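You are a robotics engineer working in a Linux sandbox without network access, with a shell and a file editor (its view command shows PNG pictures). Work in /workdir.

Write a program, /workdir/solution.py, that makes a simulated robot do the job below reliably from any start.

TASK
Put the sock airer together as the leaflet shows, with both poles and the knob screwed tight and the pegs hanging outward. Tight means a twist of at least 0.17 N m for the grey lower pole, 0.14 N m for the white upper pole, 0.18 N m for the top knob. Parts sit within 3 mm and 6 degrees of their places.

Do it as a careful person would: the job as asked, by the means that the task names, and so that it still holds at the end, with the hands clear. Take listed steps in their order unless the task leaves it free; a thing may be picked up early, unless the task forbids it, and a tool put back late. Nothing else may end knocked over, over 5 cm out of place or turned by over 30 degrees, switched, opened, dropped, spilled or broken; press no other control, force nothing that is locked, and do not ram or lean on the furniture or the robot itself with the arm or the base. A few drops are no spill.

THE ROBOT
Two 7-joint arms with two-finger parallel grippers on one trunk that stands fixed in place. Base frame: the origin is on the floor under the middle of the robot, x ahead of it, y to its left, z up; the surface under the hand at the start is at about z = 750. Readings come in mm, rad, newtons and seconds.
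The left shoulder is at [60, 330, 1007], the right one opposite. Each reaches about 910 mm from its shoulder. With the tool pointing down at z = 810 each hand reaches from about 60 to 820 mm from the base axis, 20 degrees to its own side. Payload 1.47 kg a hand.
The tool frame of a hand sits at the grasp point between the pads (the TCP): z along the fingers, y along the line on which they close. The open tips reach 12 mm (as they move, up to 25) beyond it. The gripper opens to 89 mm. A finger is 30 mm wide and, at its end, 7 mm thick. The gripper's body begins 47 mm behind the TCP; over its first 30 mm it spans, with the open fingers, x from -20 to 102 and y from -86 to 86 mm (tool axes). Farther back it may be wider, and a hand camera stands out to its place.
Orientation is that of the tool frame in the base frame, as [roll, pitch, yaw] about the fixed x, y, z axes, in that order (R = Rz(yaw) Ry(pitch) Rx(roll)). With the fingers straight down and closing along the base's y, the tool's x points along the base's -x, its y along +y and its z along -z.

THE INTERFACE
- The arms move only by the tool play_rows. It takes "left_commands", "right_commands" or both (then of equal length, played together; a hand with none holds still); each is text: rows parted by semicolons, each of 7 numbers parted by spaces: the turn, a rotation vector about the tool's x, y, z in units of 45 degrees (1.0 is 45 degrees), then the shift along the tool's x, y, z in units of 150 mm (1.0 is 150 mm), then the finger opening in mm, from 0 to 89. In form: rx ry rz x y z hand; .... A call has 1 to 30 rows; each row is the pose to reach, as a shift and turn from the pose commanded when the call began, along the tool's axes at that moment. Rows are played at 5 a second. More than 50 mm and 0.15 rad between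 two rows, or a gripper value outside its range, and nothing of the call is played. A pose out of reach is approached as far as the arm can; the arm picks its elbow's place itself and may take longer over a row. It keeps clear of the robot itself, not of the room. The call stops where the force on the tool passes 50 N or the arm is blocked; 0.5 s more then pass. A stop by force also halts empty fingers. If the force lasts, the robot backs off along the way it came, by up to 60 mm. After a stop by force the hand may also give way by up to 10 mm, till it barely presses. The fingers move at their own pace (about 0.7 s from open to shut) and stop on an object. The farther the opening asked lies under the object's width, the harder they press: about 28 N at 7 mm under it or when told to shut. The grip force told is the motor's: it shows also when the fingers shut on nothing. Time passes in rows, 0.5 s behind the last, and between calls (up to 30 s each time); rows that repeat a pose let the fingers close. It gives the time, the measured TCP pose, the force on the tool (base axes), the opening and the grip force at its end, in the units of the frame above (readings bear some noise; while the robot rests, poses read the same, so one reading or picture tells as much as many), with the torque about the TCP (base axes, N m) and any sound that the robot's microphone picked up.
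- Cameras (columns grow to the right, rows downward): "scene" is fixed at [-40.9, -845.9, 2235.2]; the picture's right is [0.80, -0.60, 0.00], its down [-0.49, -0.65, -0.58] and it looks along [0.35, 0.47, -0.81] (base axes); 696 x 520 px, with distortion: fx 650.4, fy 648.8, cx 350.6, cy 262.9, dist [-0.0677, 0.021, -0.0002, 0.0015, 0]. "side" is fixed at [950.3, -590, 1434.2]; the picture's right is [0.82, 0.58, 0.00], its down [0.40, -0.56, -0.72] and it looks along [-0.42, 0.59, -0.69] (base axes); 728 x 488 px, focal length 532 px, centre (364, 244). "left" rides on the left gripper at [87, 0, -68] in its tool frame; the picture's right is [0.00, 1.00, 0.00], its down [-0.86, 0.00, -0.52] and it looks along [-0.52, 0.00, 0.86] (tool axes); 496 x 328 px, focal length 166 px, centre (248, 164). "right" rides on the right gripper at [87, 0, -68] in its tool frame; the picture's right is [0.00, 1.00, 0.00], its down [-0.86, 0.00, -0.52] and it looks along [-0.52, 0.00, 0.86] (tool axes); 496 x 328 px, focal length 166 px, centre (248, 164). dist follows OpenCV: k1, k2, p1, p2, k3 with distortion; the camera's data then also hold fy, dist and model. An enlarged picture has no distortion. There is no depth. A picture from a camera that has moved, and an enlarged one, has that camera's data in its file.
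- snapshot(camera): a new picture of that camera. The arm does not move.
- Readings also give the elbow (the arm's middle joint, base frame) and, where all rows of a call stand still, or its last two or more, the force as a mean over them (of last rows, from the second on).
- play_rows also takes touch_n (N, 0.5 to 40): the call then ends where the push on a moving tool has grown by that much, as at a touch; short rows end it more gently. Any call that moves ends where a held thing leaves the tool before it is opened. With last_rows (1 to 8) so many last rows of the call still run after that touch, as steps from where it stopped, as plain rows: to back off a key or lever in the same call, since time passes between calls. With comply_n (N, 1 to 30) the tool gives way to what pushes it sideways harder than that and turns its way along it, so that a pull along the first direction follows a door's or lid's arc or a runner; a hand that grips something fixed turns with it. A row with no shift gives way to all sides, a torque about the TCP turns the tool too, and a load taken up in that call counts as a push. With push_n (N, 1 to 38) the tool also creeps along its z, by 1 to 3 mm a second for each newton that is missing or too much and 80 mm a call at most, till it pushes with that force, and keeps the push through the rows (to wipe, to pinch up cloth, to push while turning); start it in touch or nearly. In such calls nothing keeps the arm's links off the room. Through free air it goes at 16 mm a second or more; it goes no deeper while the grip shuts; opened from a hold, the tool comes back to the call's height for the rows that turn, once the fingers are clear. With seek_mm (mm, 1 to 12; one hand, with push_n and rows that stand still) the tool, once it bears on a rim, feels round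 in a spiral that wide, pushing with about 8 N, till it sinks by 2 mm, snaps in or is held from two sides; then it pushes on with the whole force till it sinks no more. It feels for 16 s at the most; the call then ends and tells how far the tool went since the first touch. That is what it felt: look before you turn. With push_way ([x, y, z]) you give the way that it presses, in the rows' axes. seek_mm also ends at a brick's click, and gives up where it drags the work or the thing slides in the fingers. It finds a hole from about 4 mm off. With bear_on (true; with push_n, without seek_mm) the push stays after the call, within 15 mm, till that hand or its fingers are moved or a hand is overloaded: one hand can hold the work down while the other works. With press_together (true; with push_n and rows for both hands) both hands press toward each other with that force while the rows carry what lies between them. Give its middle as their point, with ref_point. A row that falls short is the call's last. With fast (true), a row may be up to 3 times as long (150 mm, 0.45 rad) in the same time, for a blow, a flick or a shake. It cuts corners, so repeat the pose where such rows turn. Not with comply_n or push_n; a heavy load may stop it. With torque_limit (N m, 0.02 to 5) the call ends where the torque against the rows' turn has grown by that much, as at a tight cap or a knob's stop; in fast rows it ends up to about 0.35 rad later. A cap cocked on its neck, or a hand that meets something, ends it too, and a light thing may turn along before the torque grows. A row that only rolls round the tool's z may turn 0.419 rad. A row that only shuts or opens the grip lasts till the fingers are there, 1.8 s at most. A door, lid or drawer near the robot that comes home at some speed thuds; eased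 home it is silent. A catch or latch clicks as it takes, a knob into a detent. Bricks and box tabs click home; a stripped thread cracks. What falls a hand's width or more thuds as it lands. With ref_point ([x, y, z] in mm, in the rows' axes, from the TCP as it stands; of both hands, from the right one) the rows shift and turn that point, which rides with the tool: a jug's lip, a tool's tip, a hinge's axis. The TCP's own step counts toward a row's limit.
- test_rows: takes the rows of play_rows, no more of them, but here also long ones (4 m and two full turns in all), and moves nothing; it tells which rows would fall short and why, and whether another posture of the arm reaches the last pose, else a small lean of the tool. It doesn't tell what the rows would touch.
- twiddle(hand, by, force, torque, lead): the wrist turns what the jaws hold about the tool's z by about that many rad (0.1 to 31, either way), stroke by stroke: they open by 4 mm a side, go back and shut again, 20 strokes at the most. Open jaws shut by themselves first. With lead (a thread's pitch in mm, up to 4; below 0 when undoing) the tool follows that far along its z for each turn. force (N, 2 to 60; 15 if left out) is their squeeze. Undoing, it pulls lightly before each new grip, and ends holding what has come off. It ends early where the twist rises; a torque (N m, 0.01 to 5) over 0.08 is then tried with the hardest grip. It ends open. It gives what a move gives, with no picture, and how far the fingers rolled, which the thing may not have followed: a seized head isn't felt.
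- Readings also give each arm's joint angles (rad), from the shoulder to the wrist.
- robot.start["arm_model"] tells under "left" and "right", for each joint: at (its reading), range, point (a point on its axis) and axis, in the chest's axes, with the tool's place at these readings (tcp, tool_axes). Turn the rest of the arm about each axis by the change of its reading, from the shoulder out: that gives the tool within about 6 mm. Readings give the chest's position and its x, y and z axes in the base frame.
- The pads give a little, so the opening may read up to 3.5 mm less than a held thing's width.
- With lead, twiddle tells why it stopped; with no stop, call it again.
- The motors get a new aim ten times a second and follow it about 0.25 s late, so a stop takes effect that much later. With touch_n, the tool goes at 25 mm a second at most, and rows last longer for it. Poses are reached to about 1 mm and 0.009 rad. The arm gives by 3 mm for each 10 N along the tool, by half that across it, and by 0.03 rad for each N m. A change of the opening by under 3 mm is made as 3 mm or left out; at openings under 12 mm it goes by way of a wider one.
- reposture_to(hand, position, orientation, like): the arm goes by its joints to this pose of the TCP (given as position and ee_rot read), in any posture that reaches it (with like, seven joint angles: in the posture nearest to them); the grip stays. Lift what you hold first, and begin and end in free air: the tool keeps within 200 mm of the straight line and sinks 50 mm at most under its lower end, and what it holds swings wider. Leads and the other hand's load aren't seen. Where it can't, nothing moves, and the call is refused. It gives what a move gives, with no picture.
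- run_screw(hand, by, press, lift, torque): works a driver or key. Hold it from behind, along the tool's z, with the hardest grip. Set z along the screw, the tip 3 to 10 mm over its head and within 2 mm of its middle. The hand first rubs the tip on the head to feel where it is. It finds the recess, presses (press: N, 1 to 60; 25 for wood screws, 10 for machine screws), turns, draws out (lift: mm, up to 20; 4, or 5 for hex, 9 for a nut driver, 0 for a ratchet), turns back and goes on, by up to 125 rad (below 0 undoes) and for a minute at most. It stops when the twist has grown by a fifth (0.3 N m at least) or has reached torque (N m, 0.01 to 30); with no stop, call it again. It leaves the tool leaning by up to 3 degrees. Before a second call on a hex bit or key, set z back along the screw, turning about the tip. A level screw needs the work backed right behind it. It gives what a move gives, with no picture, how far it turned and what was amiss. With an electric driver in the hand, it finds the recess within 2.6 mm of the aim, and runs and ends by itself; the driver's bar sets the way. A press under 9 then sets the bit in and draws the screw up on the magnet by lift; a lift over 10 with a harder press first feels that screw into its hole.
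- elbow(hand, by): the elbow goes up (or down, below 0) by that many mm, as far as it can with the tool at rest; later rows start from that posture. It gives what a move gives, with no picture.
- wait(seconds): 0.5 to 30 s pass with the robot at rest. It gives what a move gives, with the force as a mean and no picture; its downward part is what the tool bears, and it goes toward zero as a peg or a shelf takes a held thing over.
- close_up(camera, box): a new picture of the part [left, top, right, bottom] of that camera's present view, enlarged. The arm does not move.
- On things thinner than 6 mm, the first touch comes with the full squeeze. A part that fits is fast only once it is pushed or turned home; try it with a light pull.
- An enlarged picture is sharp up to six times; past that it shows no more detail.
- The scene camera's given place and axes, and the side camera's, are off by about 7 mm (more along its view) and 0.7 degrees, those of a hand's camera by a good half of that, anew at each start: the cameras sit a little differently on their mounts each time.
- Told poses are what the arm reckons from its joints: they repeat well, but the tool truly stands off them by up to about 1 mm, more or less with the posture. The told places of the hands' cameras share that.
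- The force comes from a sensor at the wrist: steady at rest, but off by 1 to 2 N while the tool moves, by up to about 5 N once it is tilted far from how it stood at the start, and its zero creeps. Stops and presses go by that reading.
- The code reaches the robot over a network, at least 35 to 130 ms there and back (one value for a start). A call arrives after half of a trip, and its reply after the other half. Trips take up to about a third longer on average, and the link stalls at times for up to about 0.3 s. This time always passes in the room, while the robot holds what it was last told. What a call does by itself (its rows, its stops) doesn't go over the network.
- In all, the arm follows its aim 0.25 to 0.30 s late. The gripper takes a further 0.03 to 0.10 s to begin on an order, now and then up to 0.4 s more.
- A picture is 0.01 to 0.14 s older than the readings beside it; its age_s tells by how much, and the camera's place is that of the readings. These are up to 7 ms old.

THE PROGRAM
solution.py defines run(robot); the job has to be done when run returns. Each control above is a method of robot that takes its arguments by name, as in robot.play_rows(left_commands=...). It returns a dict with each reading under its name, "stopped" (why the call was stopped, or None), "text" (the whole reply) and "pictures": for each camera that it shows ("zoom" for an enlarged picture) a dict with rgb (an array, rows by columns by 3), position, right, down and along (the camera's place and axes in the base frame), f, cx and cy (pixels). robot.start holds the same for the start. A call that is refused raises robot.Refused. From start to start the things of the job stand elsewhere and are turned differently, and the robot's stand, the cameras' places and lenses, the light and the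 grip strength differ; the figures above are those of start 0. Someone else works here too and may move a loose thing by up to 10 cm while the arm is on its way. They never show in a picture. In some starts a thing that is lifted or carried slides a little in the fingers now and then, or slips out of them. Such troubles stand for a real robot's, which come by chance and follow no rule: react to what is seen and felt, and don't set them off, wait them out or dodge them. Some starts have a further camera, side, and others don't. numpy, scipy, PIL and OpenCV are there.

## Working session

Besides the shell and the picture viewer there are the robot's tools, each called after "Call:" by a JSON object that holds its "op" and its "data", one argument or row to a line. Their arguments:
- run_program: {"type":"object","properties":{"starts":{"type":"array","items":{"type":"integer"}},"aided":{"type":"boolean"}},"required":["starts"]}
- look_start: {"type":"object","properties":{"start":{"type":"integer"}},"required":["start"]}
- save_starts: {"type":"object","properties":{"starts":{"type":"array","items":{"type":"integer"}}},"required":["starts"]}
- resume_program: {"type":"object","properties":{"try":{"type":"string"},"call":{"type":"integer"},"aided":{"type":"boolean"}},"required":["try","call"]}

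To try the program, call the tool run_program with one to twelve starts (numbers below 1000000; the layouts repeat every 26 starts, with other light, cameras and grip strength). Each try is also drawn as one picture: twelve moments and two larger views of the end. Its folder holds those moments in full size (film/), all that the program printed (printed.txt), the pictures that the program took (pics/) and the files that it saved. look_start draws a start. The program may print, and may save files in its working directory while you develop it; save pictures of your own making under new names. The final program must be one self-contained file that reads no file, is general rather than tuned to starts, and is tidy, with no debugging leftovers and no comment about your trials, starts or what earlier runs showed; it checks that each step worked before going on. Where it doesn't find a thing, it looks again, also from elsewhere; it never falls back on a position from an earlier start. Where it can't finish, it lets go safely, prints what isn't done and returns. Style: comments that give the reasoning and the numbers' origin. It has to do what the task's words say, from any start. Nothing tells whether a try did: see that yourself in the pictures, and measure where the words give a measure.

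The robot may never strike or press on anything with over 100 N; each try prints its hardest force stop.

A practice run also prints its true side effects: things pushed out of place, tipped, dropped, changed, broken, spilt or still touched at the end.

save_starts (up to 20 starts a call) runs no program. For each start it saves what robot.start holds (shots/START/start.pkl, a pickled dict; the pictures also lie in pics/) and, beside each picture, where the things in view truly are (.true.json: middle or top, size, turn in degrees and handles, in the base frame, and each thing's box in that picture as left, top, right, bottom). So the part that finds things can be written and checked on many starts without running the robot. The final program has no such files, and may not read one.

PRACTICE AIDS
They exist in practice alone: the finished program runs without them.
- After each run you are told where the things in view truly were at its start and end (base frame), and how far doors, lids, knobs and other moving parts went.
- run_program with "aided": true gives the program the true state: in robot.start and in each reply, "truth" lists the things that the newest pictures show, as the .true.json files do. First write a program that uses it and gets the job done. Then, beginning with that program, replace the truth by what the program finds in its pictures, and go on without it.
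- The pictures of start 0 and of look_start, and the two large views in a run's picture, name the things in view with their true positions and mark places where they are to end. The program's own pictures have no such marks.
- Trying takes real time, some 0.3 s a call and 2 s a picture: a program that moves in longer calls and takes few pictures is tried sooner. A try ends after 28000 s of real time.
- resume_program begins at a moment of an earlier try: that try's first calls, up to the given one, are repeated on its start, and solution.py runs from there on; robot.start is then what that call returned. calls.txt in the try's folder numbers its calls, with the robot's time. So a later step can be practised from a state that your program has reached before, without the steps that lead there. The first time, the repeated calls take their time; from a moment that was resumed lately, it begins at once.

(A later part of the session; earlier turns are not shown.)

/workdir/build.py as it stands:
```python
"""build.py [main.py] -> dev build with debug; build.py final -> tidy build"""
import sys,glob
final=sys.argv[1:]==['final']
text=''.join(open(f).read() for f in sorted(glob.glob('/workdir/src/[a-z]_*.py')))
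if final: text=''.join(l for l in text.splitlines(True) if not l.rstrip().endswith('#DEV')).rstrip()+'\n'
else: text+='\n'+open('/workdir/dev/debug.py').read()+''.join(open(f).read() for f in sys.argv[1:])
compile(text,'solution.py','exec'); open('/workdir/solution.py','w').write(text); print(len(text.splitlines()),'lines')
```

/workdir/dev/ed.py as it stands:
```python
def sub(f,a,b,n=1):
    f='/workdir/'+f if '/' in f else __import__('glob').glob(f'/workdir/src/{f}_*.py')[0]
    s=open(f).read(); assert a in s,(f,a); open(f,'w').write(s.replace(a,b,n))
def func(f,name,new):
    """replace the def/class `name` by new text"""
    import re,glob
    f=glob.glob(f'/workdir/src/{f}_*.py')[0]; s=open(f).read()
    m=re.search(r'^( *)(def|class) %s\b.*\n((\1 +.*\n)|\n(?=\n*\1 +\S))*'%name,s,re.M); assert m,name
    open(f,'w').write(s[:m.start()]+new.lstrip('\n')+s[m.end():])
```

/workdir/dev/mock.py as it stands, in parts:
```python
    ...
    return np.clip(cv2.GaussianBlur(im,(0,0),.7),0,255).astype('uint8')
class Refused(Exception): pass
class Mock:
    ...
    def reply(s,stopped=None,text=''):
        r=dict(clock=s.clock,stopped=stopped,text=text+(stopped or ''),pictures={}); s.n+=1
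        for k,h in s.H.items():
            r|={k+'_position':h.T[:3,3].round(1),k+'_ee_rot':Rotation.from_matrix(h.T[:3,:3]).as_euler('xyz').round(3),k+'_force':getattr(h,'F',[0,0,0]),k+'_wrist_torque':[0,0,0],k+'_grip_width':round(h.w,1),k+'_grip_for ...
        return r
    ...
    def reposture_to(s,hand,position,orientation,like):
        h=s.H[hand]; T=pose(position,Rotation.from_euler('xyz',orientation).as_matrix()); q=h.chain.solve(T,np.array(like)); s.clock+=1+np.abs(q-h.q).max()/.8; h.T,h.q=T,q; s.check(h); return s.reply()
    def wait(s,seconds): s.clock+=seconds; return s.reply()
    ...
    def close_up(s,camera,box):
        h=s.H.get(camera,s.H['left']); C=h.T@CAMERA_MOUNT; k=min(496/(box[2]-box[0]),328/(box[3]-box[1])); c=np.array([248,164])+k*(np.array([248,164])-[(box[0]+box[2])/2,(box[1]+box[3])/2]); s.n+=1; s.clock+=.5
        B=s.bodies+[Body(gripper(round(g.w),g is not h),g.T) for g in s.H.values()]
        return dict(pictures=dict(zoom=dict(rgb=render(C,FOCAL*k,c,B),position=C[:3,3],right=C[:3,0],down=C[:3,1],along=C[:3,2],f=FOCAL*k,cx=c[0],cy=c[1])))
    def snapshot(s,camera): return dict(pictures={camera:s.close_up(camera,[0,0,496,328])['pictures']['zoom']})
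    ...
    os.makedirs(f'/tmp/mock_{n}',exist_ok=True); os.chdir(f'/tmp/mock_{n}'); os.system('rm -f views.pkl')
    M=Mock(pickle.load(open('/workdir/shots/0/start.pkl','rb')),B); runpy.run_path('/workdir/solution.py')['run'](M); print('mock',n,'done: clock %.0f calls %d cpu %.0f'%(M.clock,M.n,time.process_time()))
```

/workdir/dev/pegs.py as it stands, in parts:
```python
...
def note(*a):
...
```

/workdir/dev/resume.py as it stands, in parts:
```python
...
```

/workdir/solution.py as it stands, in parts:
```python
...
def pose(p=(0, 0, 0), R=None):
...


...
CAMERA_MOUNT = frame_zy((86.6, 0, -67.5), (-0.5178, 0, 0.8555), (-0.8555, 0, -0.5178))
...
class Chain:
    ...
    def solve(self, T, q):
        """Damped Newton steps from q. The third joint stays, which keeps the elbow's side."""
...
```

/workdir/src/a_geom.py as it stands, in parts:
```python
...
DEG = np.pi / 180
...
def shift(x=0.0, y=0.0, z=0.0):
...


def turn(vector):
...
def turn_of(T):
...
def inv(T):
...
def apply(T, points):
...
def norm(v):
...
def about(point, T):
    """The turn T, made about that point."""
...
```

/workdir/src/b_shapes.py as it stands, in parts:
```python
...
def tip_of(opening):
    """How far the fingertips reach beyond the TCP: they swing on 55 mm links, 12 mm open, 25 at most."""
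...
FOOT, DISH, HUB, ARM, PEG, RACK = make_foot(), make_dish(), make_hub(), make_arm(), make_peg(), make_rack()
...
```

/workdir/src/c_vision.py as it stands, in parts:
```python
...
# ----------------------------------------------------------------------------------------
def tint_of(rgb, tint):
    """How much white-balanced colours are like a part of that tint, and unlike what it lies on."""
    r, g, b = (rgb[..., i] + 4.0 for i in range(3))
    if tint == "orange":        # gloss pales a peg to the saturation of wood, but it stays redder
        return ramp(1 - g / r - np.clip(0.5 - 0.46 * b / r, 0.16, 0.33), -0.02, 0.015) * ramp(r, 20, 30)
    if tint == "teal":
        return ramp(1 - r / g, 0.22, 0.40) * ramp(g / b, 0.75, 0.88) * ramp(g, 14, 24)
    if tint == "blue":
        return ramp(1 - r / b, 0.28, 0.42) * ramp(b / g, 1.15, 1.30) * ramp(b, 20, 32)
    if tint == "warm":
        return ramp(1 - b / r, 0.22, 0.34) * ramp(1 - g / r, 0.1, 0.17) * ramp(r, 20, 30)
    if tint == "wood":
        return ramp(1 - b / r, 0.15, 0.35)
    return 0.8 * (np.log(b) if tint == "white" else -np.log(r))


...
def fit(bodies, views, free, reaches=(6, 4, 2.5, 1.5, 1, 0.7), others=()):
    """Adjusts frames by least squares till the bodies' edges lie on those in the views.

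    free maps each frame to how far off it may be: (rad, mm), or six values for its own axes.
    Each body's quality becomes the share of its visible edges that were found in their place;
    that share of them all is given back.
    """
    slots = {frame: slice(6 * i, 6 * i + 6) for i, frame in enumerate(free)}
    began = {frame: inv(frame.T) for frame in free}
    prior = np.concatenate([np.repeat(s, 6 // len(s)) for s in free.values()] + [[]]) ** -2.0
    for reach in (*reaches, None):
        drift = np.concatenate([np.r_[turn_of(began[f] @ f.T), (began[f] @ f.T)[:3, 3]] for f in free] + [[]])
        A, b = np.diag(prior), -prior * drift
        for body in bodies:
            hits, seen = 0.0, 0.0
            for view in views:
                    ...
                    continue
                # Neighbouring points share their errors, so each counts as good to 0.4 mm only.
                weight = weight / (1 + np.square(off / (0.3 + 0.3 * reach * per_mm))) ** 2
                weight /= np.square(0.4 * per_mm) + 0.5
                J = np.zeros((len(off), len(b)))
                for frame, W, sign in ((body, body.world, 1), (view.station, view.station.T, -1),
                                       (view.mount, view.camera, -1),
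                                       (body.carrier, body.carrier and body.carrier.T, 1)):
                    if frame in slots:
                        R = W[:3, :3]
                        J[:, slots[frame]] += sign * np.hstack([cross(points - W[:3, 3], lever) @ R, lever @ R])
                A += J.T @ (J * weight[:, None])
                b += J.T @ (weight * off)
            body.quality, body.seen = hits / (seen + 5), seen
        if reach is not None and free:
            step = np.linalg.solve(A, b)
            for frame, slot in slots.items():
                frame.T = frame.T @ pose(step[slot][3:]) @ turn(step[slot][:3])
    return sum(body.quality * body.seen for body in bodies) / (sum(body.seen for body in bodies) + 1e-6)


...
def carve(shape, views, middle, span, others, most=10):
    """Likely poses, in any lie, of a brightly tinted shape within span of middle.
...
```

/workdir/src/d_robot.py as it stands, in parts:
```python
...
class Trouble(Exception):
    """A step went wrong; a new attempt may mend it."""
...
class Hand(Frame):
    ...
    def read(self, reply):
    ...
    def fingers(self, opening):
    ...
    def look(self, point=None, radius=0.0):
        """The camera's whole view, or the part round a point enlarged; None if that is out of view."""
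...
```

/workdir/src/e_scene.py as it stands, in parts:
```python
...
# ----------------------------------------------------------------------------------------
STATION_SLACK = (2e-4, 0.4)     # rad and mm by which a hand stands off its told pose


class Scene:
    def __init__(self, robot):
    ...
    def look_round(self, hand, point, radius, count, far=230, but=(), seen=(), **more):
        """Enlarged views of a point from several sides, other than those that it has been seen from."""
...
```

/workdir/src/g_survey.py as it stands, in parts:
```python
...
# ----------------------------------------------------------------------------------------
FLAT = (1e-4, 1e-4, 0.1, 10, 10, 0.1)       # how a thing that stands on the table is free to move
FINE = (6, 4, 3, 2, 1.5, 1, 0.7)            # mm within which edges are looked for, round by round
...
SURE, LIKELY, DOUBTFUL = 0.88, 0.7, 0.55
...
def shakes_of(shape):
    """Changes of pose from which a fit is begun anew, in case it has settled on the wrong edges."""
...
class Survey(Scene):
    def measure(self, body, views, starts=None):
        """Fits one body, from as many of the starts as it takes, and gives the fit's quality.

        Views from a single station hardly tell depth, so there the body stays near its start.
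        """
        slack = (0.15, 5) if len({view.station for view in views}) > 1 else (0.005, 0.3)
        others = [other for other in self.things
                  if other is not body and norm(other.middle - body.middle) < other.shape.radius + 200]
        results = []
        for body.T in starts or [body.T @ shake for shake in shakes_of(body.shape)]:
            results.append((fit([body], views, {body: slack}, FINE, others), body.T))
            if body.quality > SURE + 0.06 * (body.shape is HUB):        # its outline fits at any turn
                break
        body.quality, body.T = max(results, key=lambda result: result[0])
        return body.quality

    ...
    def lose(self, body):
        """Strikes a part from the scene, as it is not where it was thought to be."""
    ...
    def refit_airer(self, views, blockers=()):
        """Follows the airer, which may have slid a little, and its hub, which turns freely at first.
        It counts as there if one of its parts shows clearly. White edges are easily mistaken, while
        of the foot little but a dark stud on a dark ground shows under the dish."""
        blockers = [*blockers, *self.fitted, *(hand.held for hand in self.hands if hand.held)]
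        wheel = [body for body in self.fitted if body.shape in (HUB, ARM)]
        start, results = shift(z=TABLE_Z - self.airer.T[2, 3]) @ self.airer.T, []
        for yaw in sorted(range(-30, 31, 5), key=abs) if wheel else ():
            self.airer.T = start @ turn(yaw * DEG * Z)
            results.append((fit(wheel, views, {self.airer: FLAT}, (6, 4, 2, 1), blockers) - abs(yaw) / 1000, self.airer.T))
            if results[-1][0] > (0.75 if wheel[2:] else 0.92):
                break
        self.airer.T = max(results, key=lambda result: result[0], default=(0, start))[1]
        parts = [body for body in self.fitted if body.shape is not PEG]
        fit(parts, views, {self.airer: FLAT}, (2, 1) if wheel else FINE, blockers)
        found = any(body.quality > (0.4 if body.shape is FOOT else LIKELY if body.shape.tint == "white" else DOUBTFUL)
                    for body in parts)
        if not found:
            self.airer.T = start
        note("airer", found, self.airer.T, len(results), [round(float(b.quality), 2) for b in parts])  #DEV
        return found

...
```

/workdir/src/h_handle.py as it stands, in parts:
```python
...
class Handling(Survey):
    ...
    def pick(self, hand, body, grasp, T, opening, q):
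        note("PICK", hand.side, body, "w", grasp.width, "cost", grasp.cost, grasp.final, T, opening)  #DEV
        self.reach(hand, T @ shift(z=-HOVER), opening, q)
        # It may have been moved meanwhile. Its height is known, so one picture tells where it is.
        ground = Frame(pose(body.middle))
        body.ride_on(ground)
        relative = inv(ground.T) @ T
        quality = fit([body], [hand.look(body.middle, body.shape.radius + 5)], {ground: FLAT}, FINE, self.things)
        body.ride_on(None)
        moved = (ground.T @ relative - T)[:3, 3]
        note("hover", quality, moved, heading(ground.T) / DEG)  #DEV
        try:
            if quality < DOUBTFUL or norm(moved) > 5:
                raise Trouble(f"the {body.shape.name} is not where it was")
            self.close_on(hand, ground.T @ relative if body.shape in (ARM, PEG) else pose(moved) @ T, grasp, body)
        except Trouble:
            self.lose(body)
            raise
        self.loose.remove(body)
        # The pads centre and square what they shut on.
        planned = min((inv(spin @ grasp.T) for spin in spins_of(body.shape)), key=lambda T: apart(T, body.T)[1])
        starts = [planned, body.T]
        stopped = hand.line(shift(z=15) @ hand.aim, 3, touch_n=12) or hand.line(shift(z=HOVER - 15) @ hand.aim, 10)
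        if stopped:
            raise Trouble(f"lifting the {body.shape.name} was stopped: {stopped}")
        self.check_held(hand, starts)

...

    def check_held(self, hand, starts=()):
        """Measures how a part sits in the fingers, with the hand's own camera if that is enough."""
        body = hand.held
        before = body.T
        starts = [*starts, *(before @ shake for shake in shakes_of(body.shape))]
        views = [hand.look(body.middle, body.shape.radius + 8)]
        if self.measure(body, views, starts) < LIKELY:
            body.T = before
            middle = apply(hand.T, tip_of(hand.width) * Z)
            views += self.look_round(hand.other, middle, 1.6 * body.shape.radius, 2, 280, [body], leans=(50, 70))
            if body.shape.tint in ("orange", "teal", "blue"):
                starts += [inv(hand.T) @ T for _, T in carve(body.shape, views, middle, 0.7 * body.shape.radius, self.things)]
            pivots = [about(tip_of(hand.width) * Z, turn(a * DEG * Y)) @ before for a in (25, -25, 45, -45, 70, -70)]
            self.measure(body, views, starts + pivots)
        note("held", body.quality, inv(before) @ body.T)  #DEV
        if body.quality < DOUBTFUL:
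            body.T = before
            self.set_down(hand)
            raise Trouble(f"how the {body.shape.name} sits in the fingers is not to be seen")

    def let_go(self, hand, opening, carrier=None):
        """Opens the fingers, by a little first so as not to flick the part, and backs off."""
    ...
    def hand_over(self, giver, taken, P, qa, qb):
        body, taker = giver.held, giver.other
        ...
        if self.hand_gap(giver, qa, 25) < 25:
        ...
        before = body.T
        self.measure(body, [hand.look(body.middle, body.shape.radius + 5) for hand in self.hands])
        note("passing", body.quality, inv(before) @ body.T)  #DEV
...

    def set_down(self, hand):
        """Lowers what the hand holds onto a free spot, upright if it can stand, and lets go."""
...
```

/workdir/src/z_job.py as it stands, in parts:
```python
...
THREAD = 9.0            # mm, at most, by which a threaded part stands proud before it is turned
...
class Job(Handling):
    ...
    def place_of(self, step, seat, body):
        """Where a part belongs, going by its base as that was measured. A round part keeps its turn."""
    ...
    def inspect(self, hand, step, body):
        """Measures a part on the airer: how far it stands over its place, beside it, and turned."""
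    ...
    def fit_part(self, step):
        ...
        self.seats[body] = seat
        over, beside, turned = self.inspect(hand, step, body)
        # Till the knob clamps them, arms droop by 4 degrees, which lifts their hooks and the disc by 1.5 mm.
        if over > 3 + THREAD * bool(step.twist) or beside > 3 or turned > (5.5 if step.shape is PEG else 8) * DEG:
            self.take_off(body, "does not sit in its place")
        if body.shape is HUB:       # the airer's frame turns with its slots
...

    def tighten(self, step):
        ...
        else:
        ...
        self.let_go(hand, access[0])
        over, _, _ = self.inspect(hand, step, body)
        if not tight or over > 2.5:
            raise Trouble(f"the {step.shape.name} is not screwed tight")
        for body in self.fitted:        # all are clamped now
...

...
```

```bash
cd /workdir && cat > /tmp/e4.py <<'EOF'
exec(open('/workdir/dev/ed.py').read())
sub('e','''STATION_SLACK = (2e-4, 0.4)     # rad and mm by which a hand stands off its told pose


''','')
sub('c','''def tint_of(rgb, tint):''','''STATION_SLACK = (2e-4, 0.4)     # rad and mm by which a hand stands off its told pose


def tint_of(rgb, tint):''')
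sub('c','''    that share of them all is given back.
    """
''','''    that share of them all is given back. The two hands may disagree by 2 mm, so in the last rounds
    the views of the second hand are let drift.
    """
    adrift = {view.station: view.station.T for view in views if view.mount is not views[0].mount and view.station not in free}
    free = free | dict.fromkeys(adrift, STATION_SLACK)
''')
sub('c','''                    if frame in slots:
''','''                    if frame in slots and (reach < 2 or frame not in adrift):
''')
sub('c','''    return sum(body.quality * body.seen for body in bodies) /''','''    for station, told in adrift.items():
        station.T = told
    return sum(body.quality * body.seen for body in bodies) /''')
sub('g','''(6, 4, 2, 1), blockers)''','''(6, 4, 2, 1.5, 1), blockers)''')
sub('g','''(2, 1) if wheel else FINE''','''FINE[3:] if wheel else FINE''')
sub('h','''[hand.look(body.middle, body.shape.radius + 5) for hand in self.hands])''','''[hand.look(body.middle, body.shape.radius + 5) for hand in (taker, giver)])''')
EOF
python /tmp/e4.py && python build.py dev/resume.py;  ./ev 1 '^.8[56][0-9] ' '^.88[0-9] ' | cut -c1-190 | head -16; echo;  ./ev 1 '^.9[6-9][0-9] ' '^.103[0-9] ' | cut -c1-190 | head -24; echo; ./ev 10 '^.5[23][0-9] ' '^.69[0-9] ' | cut -c1-190 | head -64
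```

```text
2106 lines
[850 1322 223 p215] held 0.76 T([0.19 3.84 1.48] [0.1 -0.2 -0.1])
[850 1322 224 p215] PASS right peg to w 13 T([-7. 0. 26.54] [0. 180. 0.]) True T([494.17 -98.35 1056.04] [-40.3 62.7 151.2])
[859 1334 225 p217] passing 0.61 T([-0.2 -3.72 -1.61] [0.4 0.2 -0.1])
[866 1343 225 p218] held 0.77 T([-0.38 -0.15 4.62] [-0.5 0.2 0.1])
[866 1343 225 p218] FIT left peg [60. 103.92 185.] T([578.91 10.86 956.84] [-30.2 177.3 0.8])
[871 1351 226 p219] airer True T([472.99 -25.85 750.01] [0. -0. -40.2]) 1 [0.0, 0.0, 0.0, 0.0, 0.0, 0.93, 0.0, 0.0, 0.0, 0.0, 0.0, 0.0, 0.0]
[871 1351 226 p219] lined up 1 0.81 T([-0.75 -0.14 4.28] [-0.7 0.1 0.1]) base 0.91 T([-0.09 -0. 0.03] [-0.2 -0.5 -0.]) 750.06
[874 1356 226 p219] proud [0.01 -0.04 1.95] [0. 0. 0.]
[879 1360 228 p221] airer True T([471.16 -28.77 749.94] [0. -0. -39.1]) 13 [0.0, 0.0, 0.0, 0.0, 0.71, 0.42, 0.0, 0.64, 0.0, 0.0, 0.0, 0.0, 0.1]
[879 1360 229 p221] INSPECT <peg [588.6 15.6 932.9] tilt1.2 yaw18.9 q0.77> T([5.68 -0.52 -2.95] [-0.9 1. -2.]) z 183.0
[879 1360 229 p221] TROUBLE the peg does not sit in its place
[879 1360 229 p221] PICK left <peg [588.6 15.6 932.9] tilt1.2 yaw18.9 q0.77> w 13 cost 0.48 True T([581.99 13.86 959.53] [176.4 29.4 -0.5]) 37

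[969 1487 243 p239] passing 0.62 T([0.13 -0.91 -0.41] [1. -0.4 1.1])
[982 1504 246 p242] held 0.82 T([-0.34 -0.45 -0.43] [-0.6 1.1 -1.5])
[982 1504 246 p242] FIT left peg [60. 103.92 185.] T([576.43 11.68 962.09] [-33. 176. 1.3])
[990 1519 249 p245] airer True T([472.66 -25.92 749.97] [-0. -0. -40.4]) 13 [0.0, 0.0, 0.0, 0.0, 0.0, 0.42, 0.84, 0.76, 0.0, 0.0, 0.0, 0.0, 0.0]
[996 1527 255 p247] airer True T([472.85 -25.92 749.85] [-0. -0. -40.4]) 13 [0.0, 0.0, 0.0, 0.0, 0.0, 0.47, 0.85, 0.87, 0.0, 0.0, 0.0, 0.0, 0.0]
[997 1529 257 p247] TROUBLE the peg is not where it was
[1005 1541 261 p250] held 0.72 T([-2.73 -1.09 -0.59] [-3.7 -0.8 1.9])
[1005 1541 261 p250] FIT left peg [60. 103.92 185.] T([583.37 12.77 957.31] [31.6 -177.1 -1.6])
[1010 1545 264 p253] airer True T([471. -25.41 750.06] [-0. -0. -40.3]) 13 [0.0, 0.0, 0.0, 0.0, 0.0, 0.41, 0.29, 0.0, 0.0, 0.0, 0.0, 0.62, 0.94]
[1010 1545 265 p253] lined up 3 0.75 T([-13.22 -1.27 8.51] [-0.8 1.8 -0.7]) base 0.62 T([-0.07 0.03 0.29] [-0.6 -3.4 -0.8]) 750.17
[1013 1552 265 p253] proud [-0.07 0.01 -3.04] [0. 0. 0.]
[1018 1556 267 p255] airer True T([471.21 -25.72 750.02] [-0. -0. -40.3]) 13 [0.0, 0.0, 0.0, 0.0, 0.17, 0.67, 0.64, 0.0, 0.0, 0.0, 0.0, 0.52, 0.92]
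[1024 1569 272 p257] airer False T([471.21 -25.72 750.] [-0. -0. -40.3]) 13 [0.0, 0.0, 0.0, 0.0, 0.17, 0.35, 0.64, 0.68, 0.0, 0.0, 0.0, 0.15, 0.15]
[1024 1569 275 p257] INSPECT <peg [587.2 15.2 935.7] tilt1.7 yaw19.1 q0.53> T([3.48 0.67 -5.62] [-0.8 2.3 0.2]) z 185.7
[1024 1569 275 p257] LOST <peg [587.2 15.2 935.7] tilt1.7 yaw19.1 q0.53>
[1024 1569 275 p257] TROUBLE the peg is not on the airer
[1024 1569 276 p257] PICK right <peg [612.9 -398.2 758.7] tilt92.7 yaw59.5 q0.83> w 9.90 cost 0.57 False T([601.82 -379.75 785.3] [-158.7 42.7 -2.]) 34
[1029 1577 276 p258] hover 0.89 [0.99 0.82 0.03] -0.07

[522 782 87 p134] airer True T([407.22 -61.75 751.38] [-0. 0. -58.4]) 1 [0.6, 0.74, 0.0, 0.0, 0.94, 0.96, 0.96, 0.96, 0.93, 0.92, 0.97, 0.83]
[522 782 87 p134] INSPECT <knob [406.9 -61.6 952.4] tilt0.2 yaw-58.5 q0.96> T([0.01 -0.01 0.23] [0.1 0. 0.]) z 201.0
[522 782 87 p134] === SAVED knobt
[531 817 88 p135] airer True T([406.19 -62.52 750.24] [-0. 0. -58.4]) 1 [0.35, 0.67, 0.0, 0.0, 0.92, 0.74, 0.9, 0.94, 0.9, 0.94, 0.93, 0.8]
[531 817 88 p135] INSPECT <knob [405.8 -61.8 951.2] tilt0.2 yaw-58.4 q0.92> T([-0.56 0.27 0.19] [-0. -0.1 0.]) z 201.0
[531 817 88 p135] === SAVED peg6
[531 817 89 p135] no grasp <peg [420.6 -315. 766.6] tilt76.4 yaw140.4 q0.66> 434 0
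[531 817 89 p135] PICK right <peg [412. -419.8 758.7] tilt86.8 yaw17.9 q0.90> w 9.90 cost 0.95 True T([412.62 -391.33 791.35] [-132. 85.4 8.]) 18
[534 820 89 p136] hover 0.67 [1.2 2.09 0.02] -0.26
[540 828 94 p137] held 0.48 T([0.88 0.04 -0.25] [-0.1 0.2 -0.])
[540 828 98 p137] SET DOWN right peg T([486.08 214.73 797.41] [127.3 -127.3 0.])
[551 851 98 p137] LOST <peg [466.6 181.1 764.8] tilt68.0 yaw-0.0 q0.48>
[551 851 98 p137] TROUBLE how the peg sits in the fingers is not to be seen
[551 851 98 p137] no grasp <peg [420.6 -315. 766.6] tilt76.4 yaw140.4 q0.66> 434 0
[551 851 99 p137] PICK right <peg [514.9 -405.2 764.8] tilt85.8 yaw74.1 q0.91> w 28.40 cost 0.83 True T([533.75 -403.13 788.83] [-161.1 21.8 59.7]) 52
[557 860 99 p138] hover 0.59 [-4.82 2.42 0.01] 0.46
[557 860 99 p138] LOST <peg [510.1 -402.9 764.8] tilt85.8 yaw74.6 q0.59>
[557 860 99 p138] TROUBLE the peg is not where it was
[557 860 99 p138] no grasp <peg [420.6 -315. 766.6] tilt76.4 yaw140.4 q0.66> 434 0
[557 860 100 p138] no grasp <peg [690. -308. 765.5] tilt86.0 yaw-36.1 q0.91> 168 0
[557 860 100 p138] PICK right <peg [595.5 -393.2 763.6] tilt55.5 yaw-63.6 q0.87> w 9.90 cost 0.68 True T([615.13 -432.24 781.93] [-147.2 90.4 15.3]) 34
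[562 865 100 p139] hover 0.80 [0.38 2.57 0.01] 0.02
[568 874 102 p140] held 0.63 T([16.56 -0.01 3.97] [-0. 25. 0.])
[568 874 102 p140] PASS right peg to w 13 T([-7. 0. 26.54] [0. 180. 0.]) True T([420.92 -110.57 1056.55] [14.2 -46.7 -92.3])
[576 885 103 p142] passing 0.30 T([-1.72 -0.52 1.16] [0.5 6.7 1.4])
[576 885 103 p142] TROUBLE the peg has shifted in the fingers
[586 899 106 p145] held 0.79 T([-7.82 -0.45 -11.93] [-0.9 -32. 0.7])
[586 899 106 p145] FIT right peg [120. 0. 185.] T([488.21 -196.6 909.73] [-110.2 64.5 74.4])
[600 917 109 p148] airer True T([408.05 -63.89 750.66] [-0. 0. -59.]) 13 [0.0, 0.0, 0.0, 0.0, 0.78, 0.95, 0.88, 0.0, 0.6, 0.55, 0.55, 0.42, 0.02]
[600 917 110 p148] lined up 3 0.81 T([0.26 -0.56 -0.74] [-0.1 -0.5 0.4]) base 0.96 T([-1.06 -0.01 -0.26] [-0.3 0. -0.]) 750.80
[603 923 110 p148] proud [0. -0.02 0.46] [0. 0. 0.]
[608 926 111 p150] airer True T([408.69 -64.71 750.98] [-0. 0. -58.6]) 1 [0.0, 0.0, 0.0, 0.88, 0.9, 0.93, 0.81, 0.0, 0.92, 0.83, 0.81, 0.74, 0.69]
[608 926 112 p150] INSPECT <peg [469.2 -163.5 936.5] tilt0.3 yaw-58.5 q0.85> T([-3.11 0.08 0.86] [0.4 -0.3 0.1]) z 185.5
[608 926 112 p150] TROUBLE the peg does not sit in its place
[608 926 112 p150] PICK right <peg [469.2 -163.5 936.5] tilt0.3 yaw-58.5 q0.85> w 28.40 cost 0.48 True T([479.05 -166.34 962.93] [173.1 48.8 0.3]) 52
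[614 934 113 p151] hover 0.86 [1.09 -2.53 0.01] -0.61
[619 941 113 p151] LOST <peg [470.3 -165.9 936.5] tilt0.3 yaw-59.1 q0.86>
[619 941 113 p151] TROUBLE the fingers shut to 5.4 mm at the peg
[619 941 113 p151] no grasp <peg [420.6 -315. 766.6] tilt76.4 yaw140.4 q0.66> 434 0
[619 941 113 p151] no grasp <peg [690. -308. 765.5] tilt86.0 yaw-36.1 q0.91> 168 0
[619 941 113 p151] PICK right <peg [759.2 -313.3 756.] tilt66.4 yaw127.8 q0.93> w 9.90 cost 1.01 True T([736.19 -292.19 787.51] [-142.7 71.8 20.5]) 18
[623 945 114 p152] hover 0.64 [-0.49 2.72 0.03] 0.60
[629 954 114 p153] held 0.91 T([1.12 1.64 4.52] [-0.2 -0. 0.1])
[629 954 114 p153] FIT right peg [120. 0. 185.] T([494.99 -199.52 915.79] [-61.1 -120.2 -15.8])
[639 969 117 p156] airer True T([408.75 -64.5 750.49] [-0. -0. -58.6]) 13 [0.92, 0.75, 0.87, 0.72, 0.81, 0.64, 0.0, 0.0, 0.66, 0.9, 0.0, 0.13, 0.27]
[647 980 123 p158] airer True T([408.79 -64.51 750.79] [-0. -0. -58.6]) 13 [0.92, 0.74, 0.87, 0.72, 0.56, 0.73, 0.0, 0.0, 0.62, 0.45, 0.0, 0.31, 0.27]
[647 980 125 p158] lined up 5 0.68 T([-3.12 -0.81 3.48] [5. -0.1 -8.]) base 0.74 T([-1.39 0.15 0.15] [-0.5 0.4 -0.3]) 751.09
[650 986 125 p158] proud [-0.02 0.01 0.29] [0. 0. 0.]
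[655 990 126 p160] airer True T([408.73 -63.83 750.22] [-0. -0. -58.6]) 13 [0.93, 0.79, 0.84, 0.75, 0.0, 0.63, 0.0, 0.0, 0.62, 0.0, 0.0, 0.0, 0.0]
[661 999 131 p162] airer True T([408.68 -64.38 749.61] [-0. -0. -58.5]) 13 [0.8, 0.7, 0.65, 0.72, 0.67, 0.88, 0.0, 0.0, 0.44, 0.96, 0.0, 0.19, 0.0]
[661 999 134 p162] INSPECT <peg [471.6 -166.8 935.5] tilt0.6 yaw-59.3 q0.57> T([1.51 0.36 1.34] [0. -0.7 -0.5]) z 185.9
[661 999 134 p162] === SAVED peg5
[661 999 134 p162] no grasp <peg [420.6 -315. 766.6] tilt76.4 yaw140.4 q0.66> 434 0
[661 999 136 p162] PICK right <peg [690. -308. 765.5] tilt86.0 yaw-36.1 q0.91> w 9.90 cost 0.92 True T([717.31 -304.39 783.02] [-146.4 -65.7 -13.8]) 18
[666 1005 136 p163] hover 0.86 [-0.25 -1.75 0.02] -0.07
[672 1014 138 p164] held 0.53 T([-0.63 -5.01 0.34] [0. 0. 0.])
[672 1014 143 p164] SET DOWN right peg T([467.43 177.15 799.33] [127.3 -127.3 0.])
[681 1037 143 p164] LOST <peg [481.7 202.8 772.6] tilt68.0 yaw180.0 q0.53>
[681 1037 143 p164] TROUBLE how the peg sits in the fingers is not to be seen
[681 1037 144 p164] no grasp <peg [420.6 -315. 766.6] tilt76.4 yaw140.4 q0.66> 434 0
[681 1037 144 p164] DRAG right <peg [420.6 -315. 766.6] tilt76.4 yaw140.4 q0.66> [20. -0.07 0.] T([401.96 -321.11 803.35] [127.3 127.3 0.]) -1.00
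```

```bash
cd /workdir && cat > /tmp/e5.py <<'EOF'
exec(open('/workdir/dev/ed.py').read())
func('h','check_held','''
    def check_held(self, hand, starts=()):
        """Measures how a part sits in the fingers. The hand's own camera sees the plane in which
        it may slide edge-on, so it can only confirm; if it does not, the other hand has to look."""
        body = hand.held
        before, starts = body.T, [*starts, body.T]
        views = [hand.look(body.middle, body.shape.radius + 8)]
        if self.measure(body, views, starts) < LIKELY:
            body.T, middle = before, apply(hand.T, tip_of(hand.width) * Z)
            views += self.look_round(hand.other, middle, 1.6 * body.shape.radius, 2, 280, [body], views, leans=(50, 70))
            starts += [starts[0] @ shake for shake in shakes_of(body.shape)]
            if body.shape.tint in ("orange", "teal", "blue"):
                starts += [inv(hand.T) @ T for _, T in carve(body.shape, views, middle, 0.7 * body.shape.radius, self.things)]
            pivots = [about(tip_of(hand.width) * Z, turn(a * DEG * Y)) @ before for a in (25, -25, 45, -45, 70, -70)]
            self.measure(body, views, starts + pivots)
        note("held", body.quality, len(views), inv(before) @ body.T)  #DEV
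        if body.quality < DOUBTFUL:
            body.T = before
            self.set_down(hand)
            raise Trouble(f"how the {body.shape.name} sits in the fingers is not to be seen")
''')
func('z','inspect','''
    def sits(self, hand, step, body, proud):
        """Whether a part is seen in its place, at most proud mm over it. In doubt, the hand looks from more sides."""
        seat, others = self.seats[body], self.fitted
        point, radius = apply(self.place_of(step, seat, body), body.shape.middle), max(55, body.shape.radius + 15)
        views = [view for view in (hand.look(point, radius), hand.other.look(point, radius)) if view]
        for again in (False, True):
            if again:
                views += self.look_round(hand, point, radius, 2, but=self.fitted, seen=views, leans=(45, 58))
            self.fitted = [other for other in others if other is not body]
            self.refit_airer(views, [body])
            self.fitted, place = others, self.place_of(step, seat, body)
            starts = [shift(z=z) @ place @ shake for shake in shakes_of(body.shape)[:1 + 5 * (again or body.shape is HUB)]
                      for z in (0, 5, 10, step.depth)]
            self.measure(body, views, [inv(self.airer.T) @ T for T in starts])
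            off = inv(self.place_of(step, seat, body)) @ body.world
            note("INSPECT", body, len(views), off, "z %.1f" % body.T[2, 3])  #DEV
            # No part has more than 1 mm of play: one that has missed stands aside by its stud's width.
            if (body.quality > (DOUBTFUL if again else LIKELY) and off[2, 3] < proud and norm(off[:2, 3]) < 5
                    and norm(turn_of(off)) < (5.5 if body.shape is PEG else 8) * DEG):
                return True
        if body.quality < DOUBTFUL:
            self.lose(body)
            raise Trouble(f"the {step.shape.name} is not on the airer")
        return False
''')
sub('z','''        over, beside, turned = self.inspect(hand, step, body)
''','')
sub('z','''        if over > 3 + THREAD * bool(step.twist) or beside > 3 or turned > (5.5 if step.shape is PEG else 8) * DEG:
''','''        if not self.sits(hand, step, body, 3 + THREAD * bool(step.twist)):
''')
sub('z','''        over, _, _ = self.inspect(hand, step, body)
        if not tight or over > 2.5:
''','''        if not self.sits(hand, step, body, 2.5) or not tight:
''')
sub('g','''        for body.T in starts or [body.T @ shake for shake in shakes_of(body.shape)]:
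            results.append((fit([body], views, {body: slack}, FINE, others), body.T))
''','''        for body.T in starts or [body.T @ shake for shake in shakes_of(body.shape)]:
            results.append((fit([body], views, {body: slack}, FINE, others), body.T))
''')
sub('g','''        body.quality, body.T = max(results, key=lambda result: result[0])
''','''        best = max(quality for quality, _ in results)
        body.quality, body.T = next(result for result in results if result[0] > best - (0.04 if body.shape is not HUB else 1e-6))
''')
sub('g','''        """Fits one body, from as many of the starts as it takes, and gives the fit's quality.

''','''        """Fits one body, from as many of the starts as it takes, and gives the fit's quality.
        Of fits that are about equally good, that from the earliest start counts.

''')
EOF
python /tmp/e5.py; cat dev/mock_more.py 2>/dev/null | head; cat dev/go.py dev/st.py
```

```text
"""python dev/go.py STATE.pkl NAME : go on from a saved state on the mock, log in /tmp/mock_NAME"""
import sys; _a=sys.argv[1:]
exec(open('/workdir/dev/st.py').read())
os.makedirs(f'/tmp/mock_{_a[1]}',exist_ok=True); os.chdir(f'/tmp/mock_{_a[1]}'); os.system('rm -f views.pkl'); S=job(_a[0]); exec(open('/workdir/dev/debug.py').read()); _SCENE=S
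try: S.build(); S.leave()
except Trouble as t: print('Not done',t)
print(_a[1],'clock %.0f cpu %.0f'%(S.left.robot.clock,time.process_time()))
"""exec: gives job(path) = Job with a saved state, on the mock"""
__name__='st'; exec(open('/workdir/dev/mock.py').read()); os.chdir('/tmp'); exec(compile(open('/workdir/src/z_job.py').read(),'/workdir/src/z_job.py','exec')); exec(open('/workdir/dev/debug.py').read()); _LOG=sys.stdout; trace=keep=lambda *a:None
def job(path):
    d=pickle.load(open(path if path[0]=='/' else '/workdir/runs/'+path,'rb')); B=[Body(SH[n],T) for n,T,q in d['fix']+d['loose']]+[Body(SH[n],d['airer']@T) for n,T,q in d['fitted']]
    M=Mock(pickle.load(open('/workdir/shots/0/start.pkl','rb')),B); S=Job(M); set_state(S,d)
    for h in S.hands: h.mount.T,h.gains,h.opening=CAMERA_MOUNT,1.,89
    return S
```

```bash
cd /workdir && cat > /tmp/e6.py <<'EOF'
exec(open('/workdir/dev/ed.py').read())
sub('dev/mock.py',"k+'_position':h.T[:3,3].round(1)","k+'_position':(h.T[:3,3]+err(h,h.q)).round(1)")
sub('dev/mock.py',"q=h.chain.solve(T,np.array(like)); s.clock","q=h.chain.solve(T,np.array(like)); T=pose(-err(h,q))@T; q=h.chain.solve(T,q); s.clock")
sub('dev/mock.py',"position=C[:3,3],right","position=C[:3,3]+err(h,h.q),right")
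sub('dev/mock.py',"class Refused(Exception): pass","""_R=np.random.default_rng(int(os.environ.get('SEED',1))); _E={k:(_R.normal(0,.5,(3,7)),_R.uniform(0,6,3)) for k in('left','right')}
def err(h,q): A,p=_E[h.side]; return .6*np.sin(A@q+p)
class Refused(Exception): pass""")
sub('dev/mock.py',"runpy.run_path('/workdir/solution.py')['run'](M);","""G=runpy.run_path('/workdir/solution.py'); cal=G['Survey'].calibrate
    def calibrate(S):
        cal(S)
        for h in S.hands: h.mount.T=CAMERA_MOUNT@pose(_R.normal(0,.2,3))@turn(_R.normal(0,.0007,3))
    G['Survey'].calibrate=calibrate; G['run'](M);""")
EOF
python /tmp/e6.py; python build.py dev/resume.py && (timeout 570 python dev/mock.py 1 > /tmp/m1.out 2>&1 & SEED=2 timeout 570 python dev/mock.py 10 > /tmp/m10.out 2>&1; wait; tail /tmp/m1.out /tmp/m10.out; ./ev 1 | grep TROUBLE;  ./ev 10 | grep TROUBLE; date)
```

```text
2107 lines
==> /tmp/m1.out <==
Not done: the dish is not where it was. Still to fit: 1 x dish, 1 x grey pole, 1 x white pole, 1 x hub, 6 x arm, 1 x lock disc, 1 x knob, 6 x peg. The threads have not had their last check.
mock 1 done: clock 344 calls 246 cpu 38

==> /tmp/m10.out <==
The airer is put together.
mock 10 done: clock 1204 calls 796 cpu 144
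[121 166 26 p43] TROUBLE the dish is not where it was
[138 190 28 p47] TROUBLE the dish is not where it was
[155 214 29 p51] TROUBLE the dish is not where it was
[172 238 31 p55] TROUBLE the dish is not where it was
[189 262 33 p59] TROUBLE the dish is not where it was
[206 285 35 p63] TROUBLE the dish is not where it was
[223 309 36 p67] TROUBLE the dish is not where it was
[240 333 38 p71] TROUBLE the dish is not where it was
[202 302 36 p64] TROUBLE the hub is not where it was
[689 1032 125 p173] TROUBLE there is no getting at the peg
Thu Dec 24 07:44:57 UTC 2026
```

```bash
cd /workdir && ./ev 1 | grep -E "dish|hover" | head -12 | cut -c1-170; ./ev 10 '^.1[78][0-9] ' '^.22[0-9] ' | cut -c1-170 | head; ./sv /tmp/mock_1 42- 42 && cp pics/a.png pics/b.png; ./sv /tmp/mock_10 59:64 60:64 61:64 62:64 63:64 61-
```

```text
[80 105 7 p29] found <dish [693.1 290.7 758.5] tilt0.5 yaw0.0 q0.78>
[116 160 26 p42] === SAVED dish1
[116 160 26 p42] PICK left <dish [693.1 290.7 758.5] tilt0.5 yaw0.0 q0.78> w 3 cost 0 True T([682.51 228.86 789.54] [-165.2 14.5 -1.1]) 27
[121 166 26 p43] hover 0.45 [1.67 -1.57 -0.02] 1.15
[121 166 26 p43] LOST <dish [693.6 289.3 758.5] tilt0.5 yaw1.2 q0.45>
[121 166 26 p43] TROUBLE the dish is not where it was
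[130 179 27 p46] found <dish [693.3 290.7 758.7] tilt0.7 yaw0.0 q0.72>
[130 179 28 p46] PICK left <dish [693.3 290.7 758.7] tilt0.7 yaw0.0 q0.72> w 3 cost 0 True T([682.79 228.91 789.83] [-165.3 14.6 -0.8]) 27
[138 190 28 p47] hover 0.50 [1.76 -1.47 -0.01] 1.46
[138 190 28 p47] LOST <dish [693.5 289.5 758.7] tilt0.7 yaw1.5 q0.50>
[138 190 28 p47] TROUBLE the dish is not where it was
[147 202 29 p50] found <dish [693.3 290.7 758.7] tilt0.8 yaw0.0 q0.72>
[172 244 32 p56] held 0.90 1 T([0.18 0.51 -0.08] [0.1 -0.1 5.9])
[172 244 32 p56] FIT left white pole [0. 0. 90.] T([408.18 -63.53 917.94] [168.9 -61.8 -0.2])
[180 256 35 p59] airer True T([408.38 -62.78 749.92] [-0. -0. -0.2]) 0 [0.85, 0.84, 0.86]
[180 256 35 p59] lined up 3 0.96 T([0. -0.62 0.04] [-0. -0.4 -160.]) base 0.96 T([0.01 0.01 -0.05] [0. 0.1 0.]) 749.78
[183 262 35 p59] proud [0. -0.03 0.04] [0. 0. 0.]
[188 266 35 p61] airer True T([408.99 -62.49 749.96] [-0. -0. 0.2]) 0 [0.91, 0.87, 0.91]
[188 266 35 p61] INSPECT <white pole [409.1 -62.3 839.9] tilt0.1 yaw-19.8 q0.94> 2 T([-0.04 0.13 -0.06] [-0. -0.1 0.]) z 89.9
[188 266 35 p61] === SAVED whitt
[197 296 35 p63] airer True T([408.71 -62.87 750.] [-0. -0. 0.7]) 0 [0.72, 0.86, 0.91]
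[197 296 36 p63] INSPECT <white pole [408.7 -62. 839.7] tilt0.1 yaw-19.2 q0.86> 2 T([-0.37 0.76 -0.24] [-0.1 -0.1 0.]) z 89.7
```

View /workdir/pics/a.png

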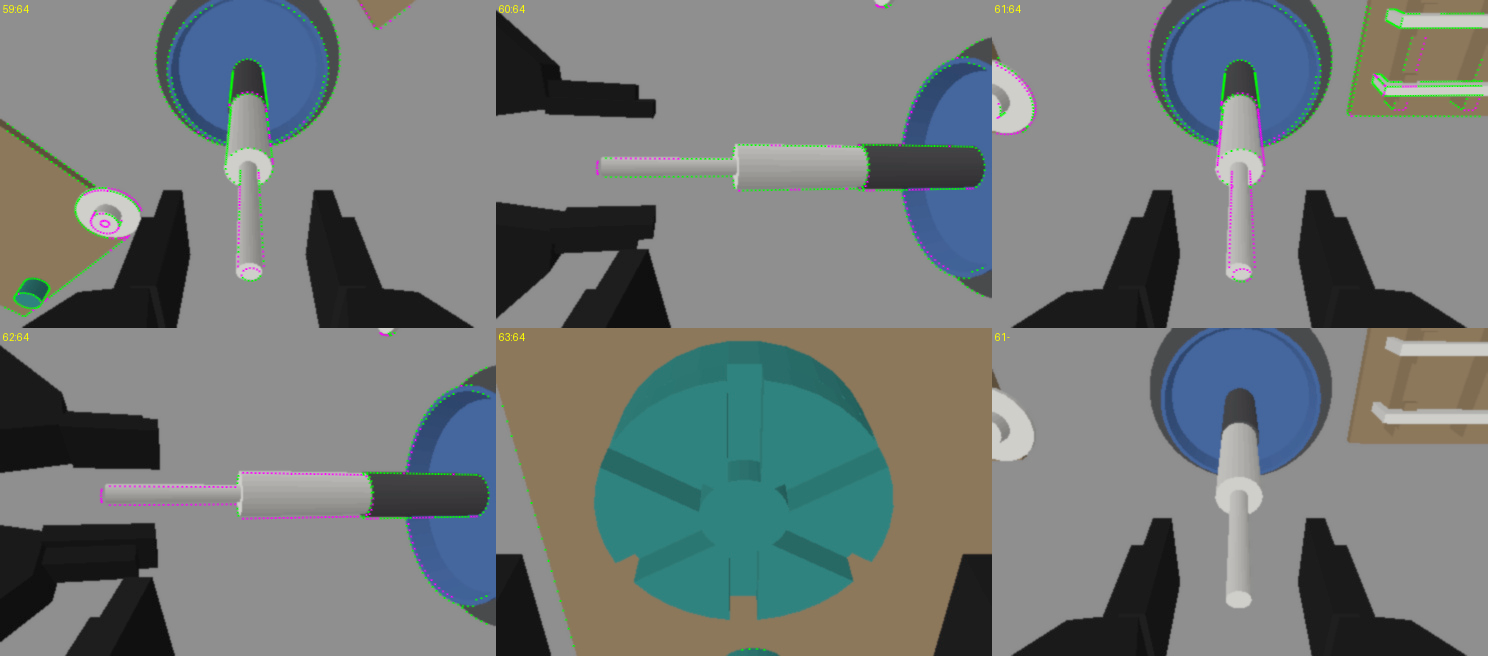

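```bash
cd /workdir && cat > /tmp/e7.py <<'EOF'
exec(open('/workdir/dev/ed.py').read())
sub('h',"{ground: FLAT}, FINE, self.things)","{ground: (0.005, 0.005, *FLAT[2:])},\n                      FINE, self.things)")
sub('g',"FLAT = (1e-4, 1e-4, 0.1, 10, 10, 0.1) ","FLAT = (1e-4, 1e-4, 0.1, 10, 10, 0.4) ")
EOF
python /tmp/e7.py; python build.py dev/resume.py && (timeout 570 python dev/mock.py 1 > /tmp/m1.out 2>&1 & SEED=3 timeout 570 python dev/mock.py 11 > /tmp/m11.out 2>&1; wait; tail /tmp/m1.out /tmp/m11.out; ./ev 1 | grep TROUBLE;  ./ev 11 | grep TROUBLE; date)
```

```text
2108 lines
==> /tmp/m1.out <==
The airer is put together.
mock 1 done: clock 1253 calls 814 cpu 103

==> /tmp/m11.out <==
The airer is put together.
mock 11 done: clock 1267 calls 832 cpu 122
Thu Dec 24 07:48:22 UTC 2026
```

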